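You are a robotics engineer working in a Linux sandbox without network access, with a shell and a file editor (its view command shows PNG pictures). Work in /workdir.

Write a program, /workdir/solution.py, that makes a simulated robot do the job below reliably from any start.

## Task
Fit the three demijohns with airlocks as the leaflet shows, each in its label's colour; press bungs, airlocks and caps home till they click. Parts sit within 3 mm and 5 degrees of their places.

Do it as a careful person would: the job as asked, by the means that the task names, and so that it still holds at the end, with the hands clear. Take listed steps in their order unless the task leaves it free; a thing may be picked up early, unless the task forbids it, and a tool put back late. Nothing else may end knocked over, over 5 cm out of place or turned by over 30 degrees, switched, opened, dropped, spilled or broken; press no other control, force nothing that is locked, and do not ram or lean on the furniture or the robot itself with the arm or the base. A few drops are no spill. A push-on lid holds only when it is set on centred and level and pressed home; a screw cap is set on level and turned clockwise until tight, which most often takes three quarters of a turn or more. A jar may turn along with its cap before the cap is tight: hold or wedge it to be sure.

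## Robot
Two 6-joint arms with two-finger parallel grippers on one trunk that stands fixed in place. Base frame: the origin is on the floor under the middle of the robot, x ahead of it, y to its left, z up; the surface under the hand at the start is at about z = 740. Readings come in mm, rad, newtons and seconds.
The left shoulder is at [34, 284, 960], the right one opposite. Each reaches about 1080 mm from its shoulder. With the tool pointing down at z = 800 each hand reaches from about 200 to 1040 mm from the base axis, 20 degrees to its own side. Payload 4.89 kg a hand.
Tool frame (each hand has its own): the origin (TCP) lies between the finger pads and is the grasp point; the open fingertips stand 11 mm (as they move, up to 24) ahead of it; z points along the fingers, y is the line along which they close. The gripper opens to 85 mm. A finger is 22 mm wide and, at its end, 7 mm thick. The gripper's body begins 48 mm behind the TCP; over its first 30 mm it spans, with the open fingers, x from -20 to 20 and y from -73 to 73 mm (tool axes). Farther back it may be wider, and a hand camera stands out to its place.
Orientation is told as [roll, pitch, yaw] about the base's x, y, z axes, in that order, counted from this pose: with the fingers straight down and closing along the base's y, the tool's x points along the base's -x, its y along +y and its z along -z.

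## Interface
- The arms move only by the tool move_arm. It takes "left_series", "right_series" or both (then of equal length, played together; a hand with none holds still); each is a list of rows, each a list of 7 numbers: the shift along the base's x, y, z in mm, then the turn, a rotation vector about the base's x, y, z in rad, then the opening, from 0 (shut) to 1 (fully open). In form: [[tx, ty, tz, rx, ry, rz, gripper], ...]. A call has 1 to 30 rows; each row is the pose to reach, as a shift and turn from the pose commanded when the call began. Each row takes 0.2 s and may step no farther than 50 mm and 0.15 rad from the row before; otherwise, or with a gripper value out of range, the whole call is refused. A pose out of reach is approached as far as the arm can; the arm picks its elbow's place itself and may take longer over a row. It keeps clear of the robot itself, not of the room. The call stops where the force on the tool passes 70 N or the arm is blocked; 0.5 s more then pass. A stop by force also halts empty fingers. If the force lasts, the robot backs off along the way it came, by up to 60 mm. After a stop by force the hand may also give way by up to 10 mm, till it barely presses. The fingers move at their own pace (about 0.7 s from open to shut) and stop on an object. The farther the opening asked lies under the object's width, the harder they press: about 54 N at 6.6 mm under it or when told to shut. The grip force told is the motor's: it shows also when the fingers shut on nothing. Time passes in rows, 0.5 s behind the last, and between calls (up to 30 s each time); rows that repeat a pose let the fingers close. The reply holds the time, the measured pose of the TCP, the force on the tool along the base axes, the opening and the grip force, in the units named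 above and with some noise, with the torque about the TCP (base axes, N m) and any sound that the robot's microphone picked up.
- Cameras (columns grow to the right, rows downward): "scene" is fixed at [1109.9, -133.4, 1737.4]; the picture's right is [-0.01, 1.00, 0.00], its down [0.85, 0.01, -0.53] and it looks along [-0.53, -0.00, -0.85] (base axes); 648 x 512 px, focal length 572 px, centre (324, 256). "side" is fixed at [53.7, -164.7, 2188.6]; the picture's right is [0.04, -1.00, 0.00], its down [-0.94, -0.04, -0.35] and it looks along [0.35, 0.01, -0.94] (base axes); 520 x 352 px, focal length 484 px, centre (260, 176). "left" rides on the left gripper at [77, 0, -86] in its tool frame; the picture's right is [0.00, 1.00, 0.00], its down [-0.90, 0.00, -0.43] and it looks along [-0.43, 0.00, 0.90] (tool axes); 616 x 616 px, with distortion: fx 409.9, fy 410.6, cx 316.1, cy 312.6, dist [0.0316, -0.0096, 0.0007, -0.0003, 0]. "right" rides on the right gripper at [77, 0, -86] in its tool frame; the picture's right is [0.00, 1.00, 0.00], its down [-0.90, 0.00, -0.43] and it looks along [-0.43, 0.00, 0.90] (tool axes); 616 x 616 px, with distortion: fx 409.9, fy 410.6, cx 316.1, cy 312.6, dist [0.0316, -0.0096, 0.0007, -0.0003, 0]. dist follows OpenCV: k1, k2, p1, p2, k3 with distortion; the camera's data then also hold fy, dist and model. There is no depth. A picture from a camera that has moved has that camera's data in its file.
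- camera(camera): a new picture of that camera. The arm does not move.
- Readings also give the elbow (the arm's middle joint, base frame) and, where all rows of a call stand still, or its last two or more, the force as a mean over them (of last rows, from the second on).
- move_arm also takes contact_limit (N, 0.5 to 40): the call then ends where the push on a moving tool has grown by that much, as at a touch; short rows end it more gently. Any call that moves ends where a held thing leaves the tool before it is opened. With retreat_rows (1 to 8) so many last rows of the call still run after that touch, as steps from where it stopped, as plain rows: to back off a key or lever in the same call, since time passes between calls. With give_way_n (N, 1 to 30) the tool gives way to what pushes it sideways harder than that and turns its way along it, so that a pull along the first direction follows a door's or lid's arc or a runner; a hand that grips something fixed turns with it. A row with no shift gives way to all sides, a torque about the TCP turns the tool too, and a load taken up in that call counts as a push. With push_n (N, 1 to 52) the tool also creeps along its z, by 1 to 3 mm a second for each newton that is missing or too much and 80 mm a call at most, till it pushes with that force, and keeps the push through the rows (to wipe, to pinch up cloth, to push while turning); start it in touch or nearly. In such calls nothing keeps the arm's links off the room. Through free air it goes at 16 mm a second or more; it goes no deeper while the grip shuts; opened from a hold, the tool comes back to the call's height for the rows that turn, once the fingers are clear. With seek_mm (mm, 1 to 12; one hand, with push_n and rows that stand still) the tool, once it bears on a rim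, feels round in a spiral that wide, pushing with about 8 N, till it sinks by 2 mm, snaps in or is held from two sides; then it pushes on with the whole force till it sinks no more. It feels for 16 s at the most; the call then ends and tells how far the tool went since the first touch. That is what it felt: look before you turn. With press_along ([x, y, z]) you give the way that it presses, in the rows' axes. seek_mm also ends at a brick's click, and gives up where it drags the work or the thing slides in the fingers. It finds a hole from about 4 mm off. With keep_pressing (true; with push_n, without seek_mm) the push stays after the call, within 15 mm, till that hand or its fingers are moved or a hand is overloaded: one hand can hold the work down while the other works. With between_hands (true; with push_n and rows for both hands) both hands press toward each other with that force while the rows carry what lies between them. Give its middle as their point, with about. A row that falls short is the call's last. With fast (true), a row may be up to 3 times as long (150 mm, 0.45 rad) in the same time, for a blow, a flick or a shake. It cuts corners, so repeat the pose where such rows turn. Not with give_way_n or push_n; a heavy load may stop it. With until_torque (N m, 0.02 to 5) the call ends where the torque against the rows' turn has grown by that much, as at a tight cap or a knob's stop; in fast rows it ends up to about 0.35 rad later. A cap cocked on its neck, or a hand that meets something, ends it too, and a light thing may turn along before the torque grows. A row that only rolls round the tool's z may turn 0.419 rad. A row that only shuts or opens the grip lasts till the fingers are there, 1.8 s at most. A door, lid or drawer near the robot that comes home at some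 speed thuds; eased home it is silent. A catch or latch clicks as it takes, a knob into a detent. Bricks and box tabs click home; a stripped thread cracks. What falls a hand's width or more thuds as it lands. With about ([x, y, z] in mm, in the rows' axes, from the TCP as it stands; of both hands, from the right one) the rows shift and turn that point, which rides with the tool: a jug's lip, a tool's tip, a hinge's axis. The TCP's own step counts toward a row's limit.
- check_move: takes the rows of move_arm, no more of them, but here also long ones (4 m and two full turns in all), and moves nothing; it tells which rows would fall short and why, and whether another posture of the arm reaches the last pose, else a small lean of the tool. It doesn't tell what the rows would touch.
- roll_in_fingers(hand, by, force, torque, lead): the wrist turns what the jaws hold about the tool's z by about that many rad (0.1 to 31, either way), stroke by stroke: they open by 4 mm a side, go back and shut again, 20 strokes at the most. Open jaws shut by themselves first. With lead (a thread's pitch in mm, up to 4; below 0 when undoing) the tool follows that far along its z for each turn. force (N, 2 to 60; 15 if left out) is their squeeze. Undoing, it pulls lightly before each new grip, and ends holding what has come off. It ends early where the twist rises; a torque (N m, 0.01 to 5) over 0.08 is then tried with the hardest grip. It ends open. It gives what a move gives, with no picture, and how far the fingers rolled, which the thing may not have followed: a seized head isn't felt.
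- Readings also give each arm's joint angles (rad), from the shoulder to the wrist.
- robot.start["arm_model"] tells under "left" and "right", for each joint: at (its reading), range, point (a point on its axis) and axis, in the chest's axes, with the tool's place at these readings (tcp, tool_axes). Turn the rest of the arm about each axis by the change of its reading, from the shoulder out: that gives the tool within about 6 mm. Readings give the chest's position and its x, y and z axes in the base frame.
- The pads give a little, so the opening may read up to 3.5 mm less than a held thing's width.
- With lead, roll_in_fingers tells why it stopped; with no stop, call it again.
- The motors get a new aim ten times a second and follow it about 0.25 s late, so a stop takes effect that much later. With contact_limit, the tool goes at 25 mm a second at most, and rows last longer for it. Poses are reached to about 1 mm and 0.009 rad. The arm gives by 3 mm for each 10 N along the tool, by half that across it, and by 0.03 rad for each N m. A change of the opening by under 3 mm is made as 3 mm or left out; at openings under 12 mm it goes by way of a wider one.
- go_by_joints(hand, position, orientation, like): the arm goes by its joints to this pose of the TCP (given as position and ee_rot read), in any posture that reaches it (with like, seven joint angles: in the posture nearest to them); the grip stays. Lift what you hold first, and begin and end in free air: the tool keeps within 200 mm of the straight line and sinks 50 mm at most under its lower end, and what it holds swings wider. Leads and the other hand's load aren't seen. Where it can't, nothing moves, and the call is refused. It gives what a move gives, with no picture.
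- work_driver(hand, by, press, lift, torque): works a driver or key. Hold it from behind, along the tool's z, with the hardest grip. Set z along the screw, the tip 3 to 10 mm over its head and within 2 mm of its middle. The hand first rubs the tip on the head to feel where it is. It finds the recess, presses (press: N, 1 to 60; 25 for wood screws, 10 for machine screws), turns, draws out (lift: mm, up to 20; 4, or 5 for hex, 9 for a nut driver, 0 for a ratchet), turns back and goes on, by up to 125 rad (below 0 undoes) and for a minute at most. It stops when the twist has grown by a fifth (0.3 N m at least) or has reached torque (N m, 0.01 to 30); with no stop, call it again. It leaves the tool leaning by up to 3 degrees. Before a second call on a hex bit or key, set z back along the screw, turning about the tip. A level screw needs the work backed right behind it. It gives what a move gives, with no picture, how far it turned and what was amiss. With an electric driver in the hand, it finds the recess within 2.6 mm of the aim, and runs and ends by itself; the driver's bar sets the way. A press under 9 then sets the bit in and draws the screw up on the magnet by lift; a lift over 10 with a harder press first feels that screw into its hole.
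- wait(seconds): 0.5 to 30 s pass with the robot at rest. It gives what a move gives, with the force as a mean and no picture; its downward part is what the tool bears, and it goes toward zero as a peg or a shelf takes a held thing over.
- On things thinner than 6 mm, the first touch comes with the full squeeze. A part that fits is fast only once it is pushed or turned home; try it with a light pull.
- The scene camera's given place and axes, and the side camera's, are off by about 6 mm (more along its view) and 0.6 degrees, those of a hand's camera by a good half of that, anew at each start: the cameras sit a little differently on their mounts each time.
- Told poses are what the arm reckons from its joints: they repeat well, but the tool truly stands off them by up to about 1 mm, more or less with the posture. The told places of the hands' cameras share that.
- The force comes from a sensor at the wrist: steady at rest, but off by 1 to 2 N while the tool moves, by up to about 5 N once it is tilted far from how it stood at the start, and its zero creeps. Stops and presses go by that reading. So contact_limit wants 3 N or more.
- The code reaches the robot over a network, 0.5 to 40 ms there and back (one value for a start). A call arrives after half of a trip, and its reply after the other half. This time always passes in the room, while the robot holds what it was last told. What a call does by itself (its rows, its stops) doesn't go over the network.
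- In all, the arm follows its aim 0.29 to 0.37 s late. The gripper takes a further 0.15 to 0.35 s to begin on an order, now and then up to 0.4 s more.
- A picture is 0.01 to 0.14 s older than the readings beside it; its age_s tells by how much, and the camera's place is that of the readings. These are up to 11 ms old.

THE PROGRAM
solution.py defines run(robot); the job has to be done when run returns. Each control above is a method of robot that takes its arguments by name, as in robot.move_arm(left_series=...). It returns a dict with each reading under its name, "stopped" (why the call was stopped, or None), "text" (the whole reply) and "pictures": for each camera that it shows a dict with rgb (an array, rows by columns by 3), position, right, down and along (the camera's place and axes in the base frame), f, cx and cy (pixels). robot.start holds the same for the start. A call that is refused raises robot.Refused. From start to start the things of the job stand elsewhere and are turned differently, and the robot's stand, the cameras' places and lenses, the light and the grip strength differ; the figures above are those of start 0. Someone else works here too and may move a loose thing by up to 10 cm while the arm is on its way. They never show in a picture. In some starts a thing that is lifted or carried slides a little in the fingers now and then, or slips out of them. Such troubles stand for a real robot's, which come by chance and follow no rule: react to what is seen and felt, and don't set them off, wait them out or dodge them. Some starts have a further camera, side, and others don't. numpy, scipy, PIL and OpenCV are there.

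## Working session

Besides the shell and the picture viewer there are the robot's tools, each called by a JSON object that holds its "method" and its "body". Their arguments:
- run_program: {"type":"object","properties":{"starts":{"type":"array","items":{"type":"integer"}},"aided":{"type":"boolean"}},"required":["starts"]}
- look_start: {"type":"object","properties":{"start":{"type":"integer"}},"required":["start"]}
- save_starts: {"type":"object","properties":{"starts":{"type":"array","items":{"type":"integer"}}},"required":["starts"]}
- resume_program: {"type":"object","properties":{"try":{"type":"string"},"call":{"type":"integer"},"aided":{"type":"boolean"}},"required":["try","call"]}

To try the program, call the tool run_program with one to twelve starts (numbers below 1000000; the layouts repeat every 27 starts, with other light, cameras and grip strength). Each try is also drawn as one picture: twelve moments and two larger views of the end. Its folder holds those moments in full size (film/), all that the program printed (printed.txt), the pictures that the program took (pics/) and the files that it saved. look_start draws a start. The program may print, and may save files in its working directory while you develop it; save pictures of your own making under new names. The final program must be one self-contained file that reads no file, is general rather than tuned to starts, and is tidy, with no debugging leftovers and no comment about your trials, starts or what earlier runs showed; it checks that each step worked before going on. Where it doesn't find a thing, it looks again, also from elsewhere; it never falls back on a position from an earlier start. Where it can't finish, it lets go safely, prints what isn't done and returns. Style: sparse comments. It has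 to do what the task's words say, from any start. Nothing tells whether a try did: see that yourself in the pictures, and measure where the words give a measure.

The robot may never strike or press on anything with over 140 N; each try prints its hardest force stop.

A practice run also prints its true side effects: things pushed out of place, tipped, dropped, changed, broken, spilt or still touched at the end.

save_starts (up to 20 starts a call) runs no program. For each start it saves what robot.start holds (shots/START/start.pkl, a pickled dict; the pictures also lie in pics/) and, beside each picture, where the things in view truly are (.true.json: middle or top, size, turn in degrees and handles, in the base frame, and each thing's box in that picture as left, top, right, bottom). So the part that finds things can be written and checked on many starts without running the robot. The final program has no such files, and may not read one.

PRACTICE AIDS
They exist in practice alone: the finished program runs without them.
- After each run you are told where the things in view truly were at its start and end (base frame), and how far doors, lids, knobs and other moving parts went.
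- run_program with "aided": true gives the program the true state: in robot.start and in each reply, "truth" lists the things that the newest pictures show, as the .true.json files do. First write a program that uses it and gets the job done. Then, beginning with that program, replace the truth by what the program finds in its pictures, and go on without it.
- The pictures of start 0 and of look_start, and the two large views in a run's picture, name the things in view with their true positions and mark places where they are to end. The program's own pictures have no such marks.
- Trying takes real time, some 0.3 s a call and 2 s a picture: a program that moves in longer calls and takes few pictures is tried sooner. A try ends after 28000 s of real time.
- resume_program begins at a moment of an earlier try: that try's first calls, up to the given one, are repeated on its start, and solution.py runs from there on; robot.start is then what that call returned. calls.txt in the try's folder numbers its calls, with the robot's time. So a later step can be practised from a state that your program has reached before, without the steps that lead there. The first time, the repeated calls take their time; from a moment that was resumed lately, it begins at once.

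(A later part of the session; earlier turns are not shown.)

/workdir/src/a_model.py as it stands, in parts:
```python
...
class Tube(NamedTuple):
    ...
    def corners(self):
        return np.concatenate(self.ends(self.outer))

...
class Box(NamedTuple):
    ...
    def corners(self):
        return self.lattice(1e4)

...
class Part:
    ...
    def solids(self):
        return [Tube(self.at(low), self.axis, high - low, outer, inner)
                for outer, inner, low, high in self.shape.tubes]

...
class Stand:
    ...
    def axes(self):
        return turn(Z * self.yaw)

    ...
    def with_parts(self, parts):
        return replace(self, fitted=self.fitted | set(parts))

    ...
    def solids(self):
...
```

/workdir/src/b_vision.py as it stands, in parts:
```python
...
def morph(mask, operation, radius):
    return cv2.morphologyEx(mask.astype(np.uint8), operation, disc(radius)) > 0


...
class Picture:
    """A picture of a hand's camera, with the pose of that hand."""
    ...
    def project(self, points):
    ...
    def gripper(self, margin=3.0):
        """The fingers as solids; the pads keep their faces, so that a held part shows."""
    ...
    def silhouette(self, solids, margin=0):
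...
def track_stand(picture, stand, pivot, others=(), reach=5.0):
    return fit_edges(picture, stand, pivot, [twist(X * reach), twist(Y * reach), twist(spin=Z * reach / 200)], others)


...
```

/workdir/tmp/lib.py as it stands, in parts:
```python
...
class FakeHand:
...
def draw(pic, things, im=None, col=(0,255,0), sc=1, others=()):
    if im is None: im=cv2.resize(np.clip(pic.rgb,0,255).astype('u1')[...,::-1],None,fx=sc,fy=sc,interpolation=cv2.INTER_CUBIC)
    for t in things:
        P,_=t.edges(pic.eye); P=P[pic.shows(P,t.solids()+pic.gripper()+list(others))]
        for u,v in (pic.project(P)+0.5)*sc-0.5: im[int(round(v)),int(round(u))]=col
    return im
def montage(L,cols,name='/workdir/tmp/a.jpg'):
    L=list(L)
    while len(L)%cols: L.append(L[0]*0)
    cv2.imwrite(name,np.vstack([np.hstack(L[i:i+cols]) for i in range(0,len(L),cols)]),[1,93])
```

View /workdir/tmp/a.jpg

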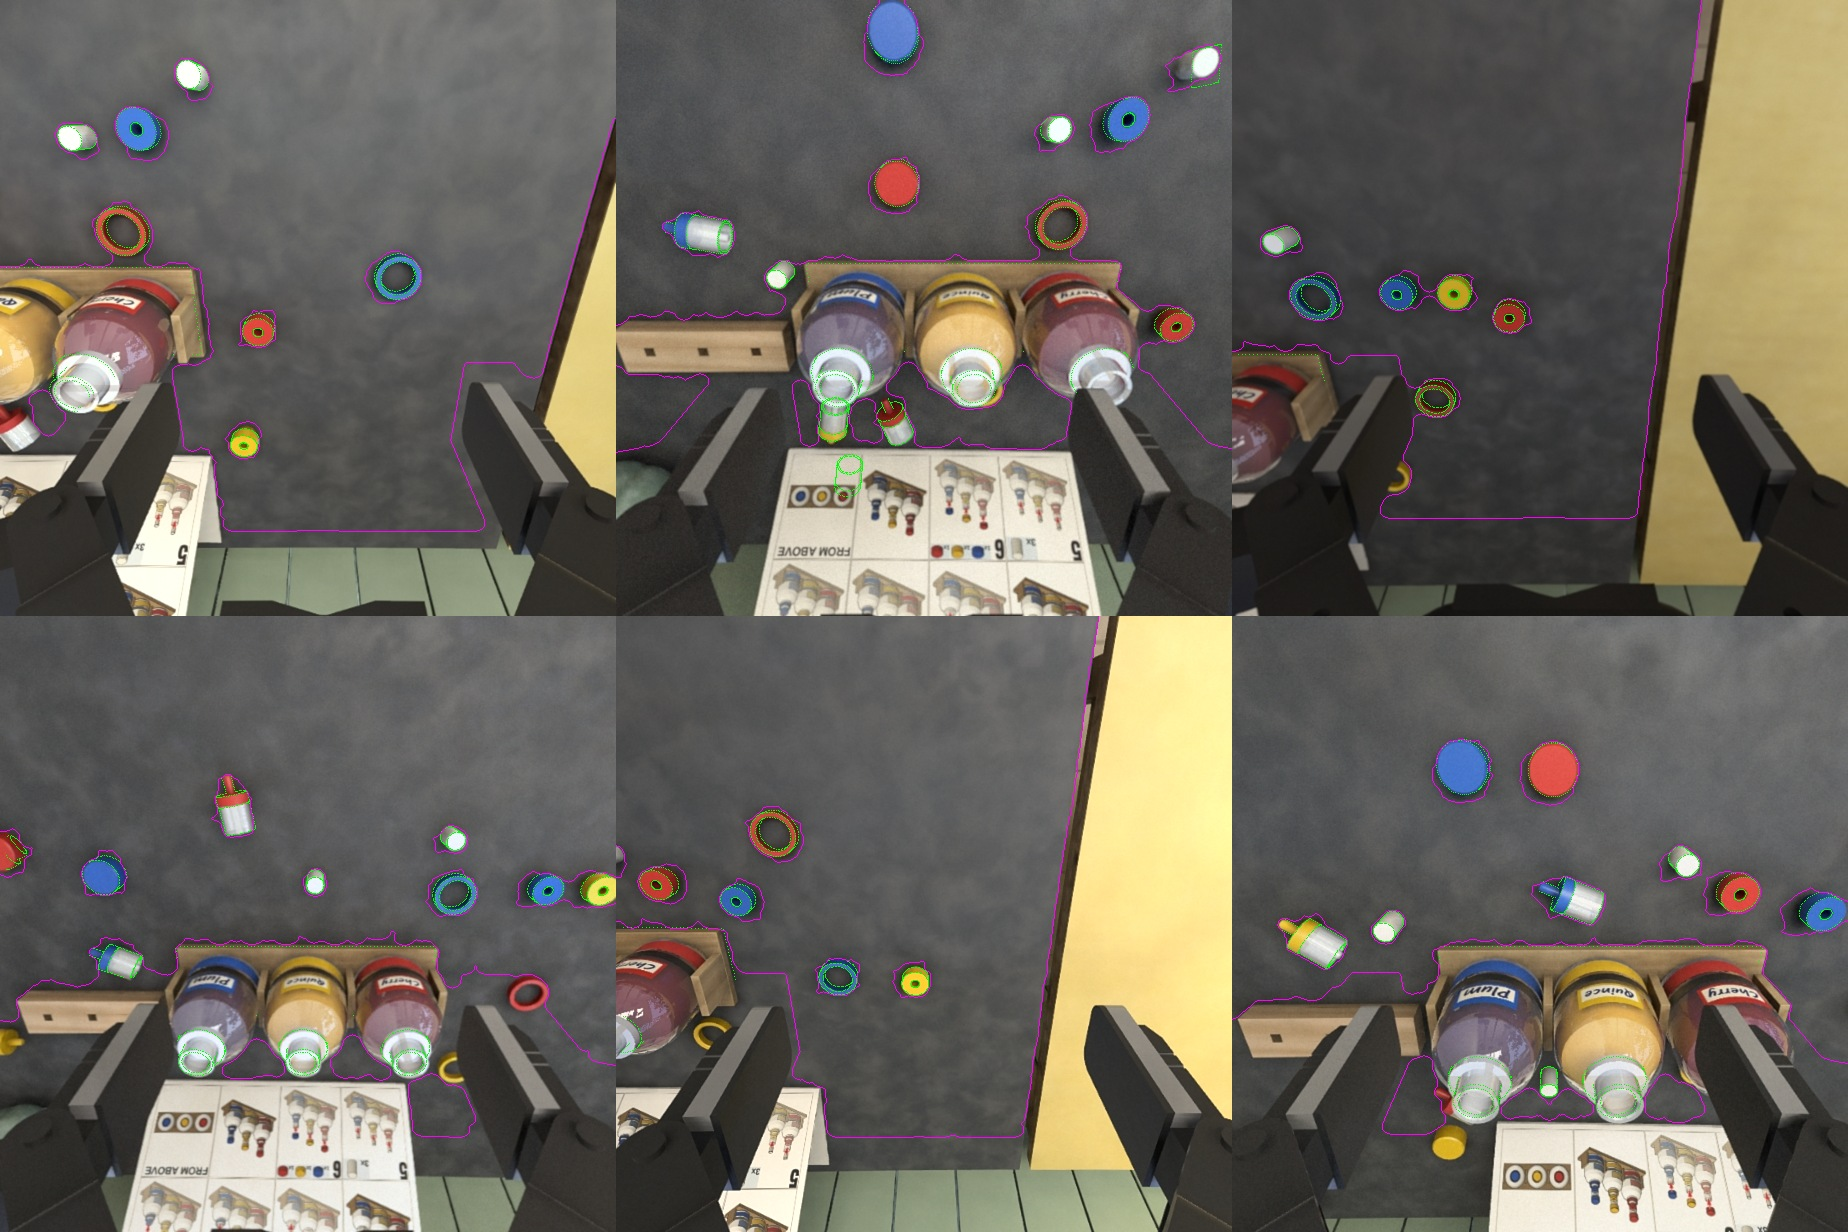

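```bash
cd /workdir; cat >> tmp/lib.py <<'EOF'
S0=pickle.load(open('/workdir/shots/0/start.pkl','rb'))
def old_pic(name, side='right'):
    d=pickle.load(open('/workdir/runs/'+name+'.pkl','rb')); h=FakeHand(S0,side); h.opening=d.get('w',85)
    return Picture(d['pic'],h),d
def draw_boxes(pic,boxes,im,col=(0,255,255),sc=1):
    for b in boxes:
        C=b.corners()
        for i,j in itertools.combinations(range(8),2):
            if bin(i^j).count('1')==1:
                P=np.linspace(C[i],C[j],20); P=P[(P-pic.eye)@pic.axes[:,2]>15]
                if len(P)>1: cv2.polylines(im,[(((pic.project(P)+.5)*sc-.5)*16).astype('i4')],False,col,1,cv2.LINE_AA,4)
    return im
EOF
cat > tmp/v2.py <<'EOF'
exec(open('/workdir/tmp/lib.py').read())
st=Stand(np.array([670,-140,740.]),0,('blue','yellow','red'))
L=[]
for n,fit in (('006_start0/collar_done',['collar']),('005_start0/side1',[]),('005_start0/side2',[]),('003_start0/rack1',[])):
    p,d=old_pic(n); s=st.with_parts([('red',k) for k in fit])
    f=track_stand(p,s,s.centre); print(n,f.thing.centre,f.thing.yaw,f.support,f.count)
    sc=1.5
    im=draw(p,[f.thing],sc=sc); im=(255*(im/255.)**0.7).astype('u1')
    draw_boxes(p,f.thing.solids()[:5],im,(255,0,255),sc)
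    m=cv2.resize(p.silhouette(p.gripper(0)).astype('u1'),None,fx=sc,fy=sc)>0
    im[m&~morph(m,cv2.MORPH_ERODE,1)]=(0,255,255)
    L.append(im)
montage(L,2)
EOF
python tmp/v2.py
```

```text
006_start0/collar_done [ 671.17 -142.14  740.  ] 0.005163820219342784 0.6816355993691408 376
005_start0/side1 [ 669.98 -142.05  740.  ] -0.0070933430357484634 0.19411740498792823 335
005_start0/side2 [ 672.16 -142.16  740.  ] 0.005758580773446513 0.411977900733067 441
003_start0/rack1 [ 670. -140.  740.] 0 0.0 0
```

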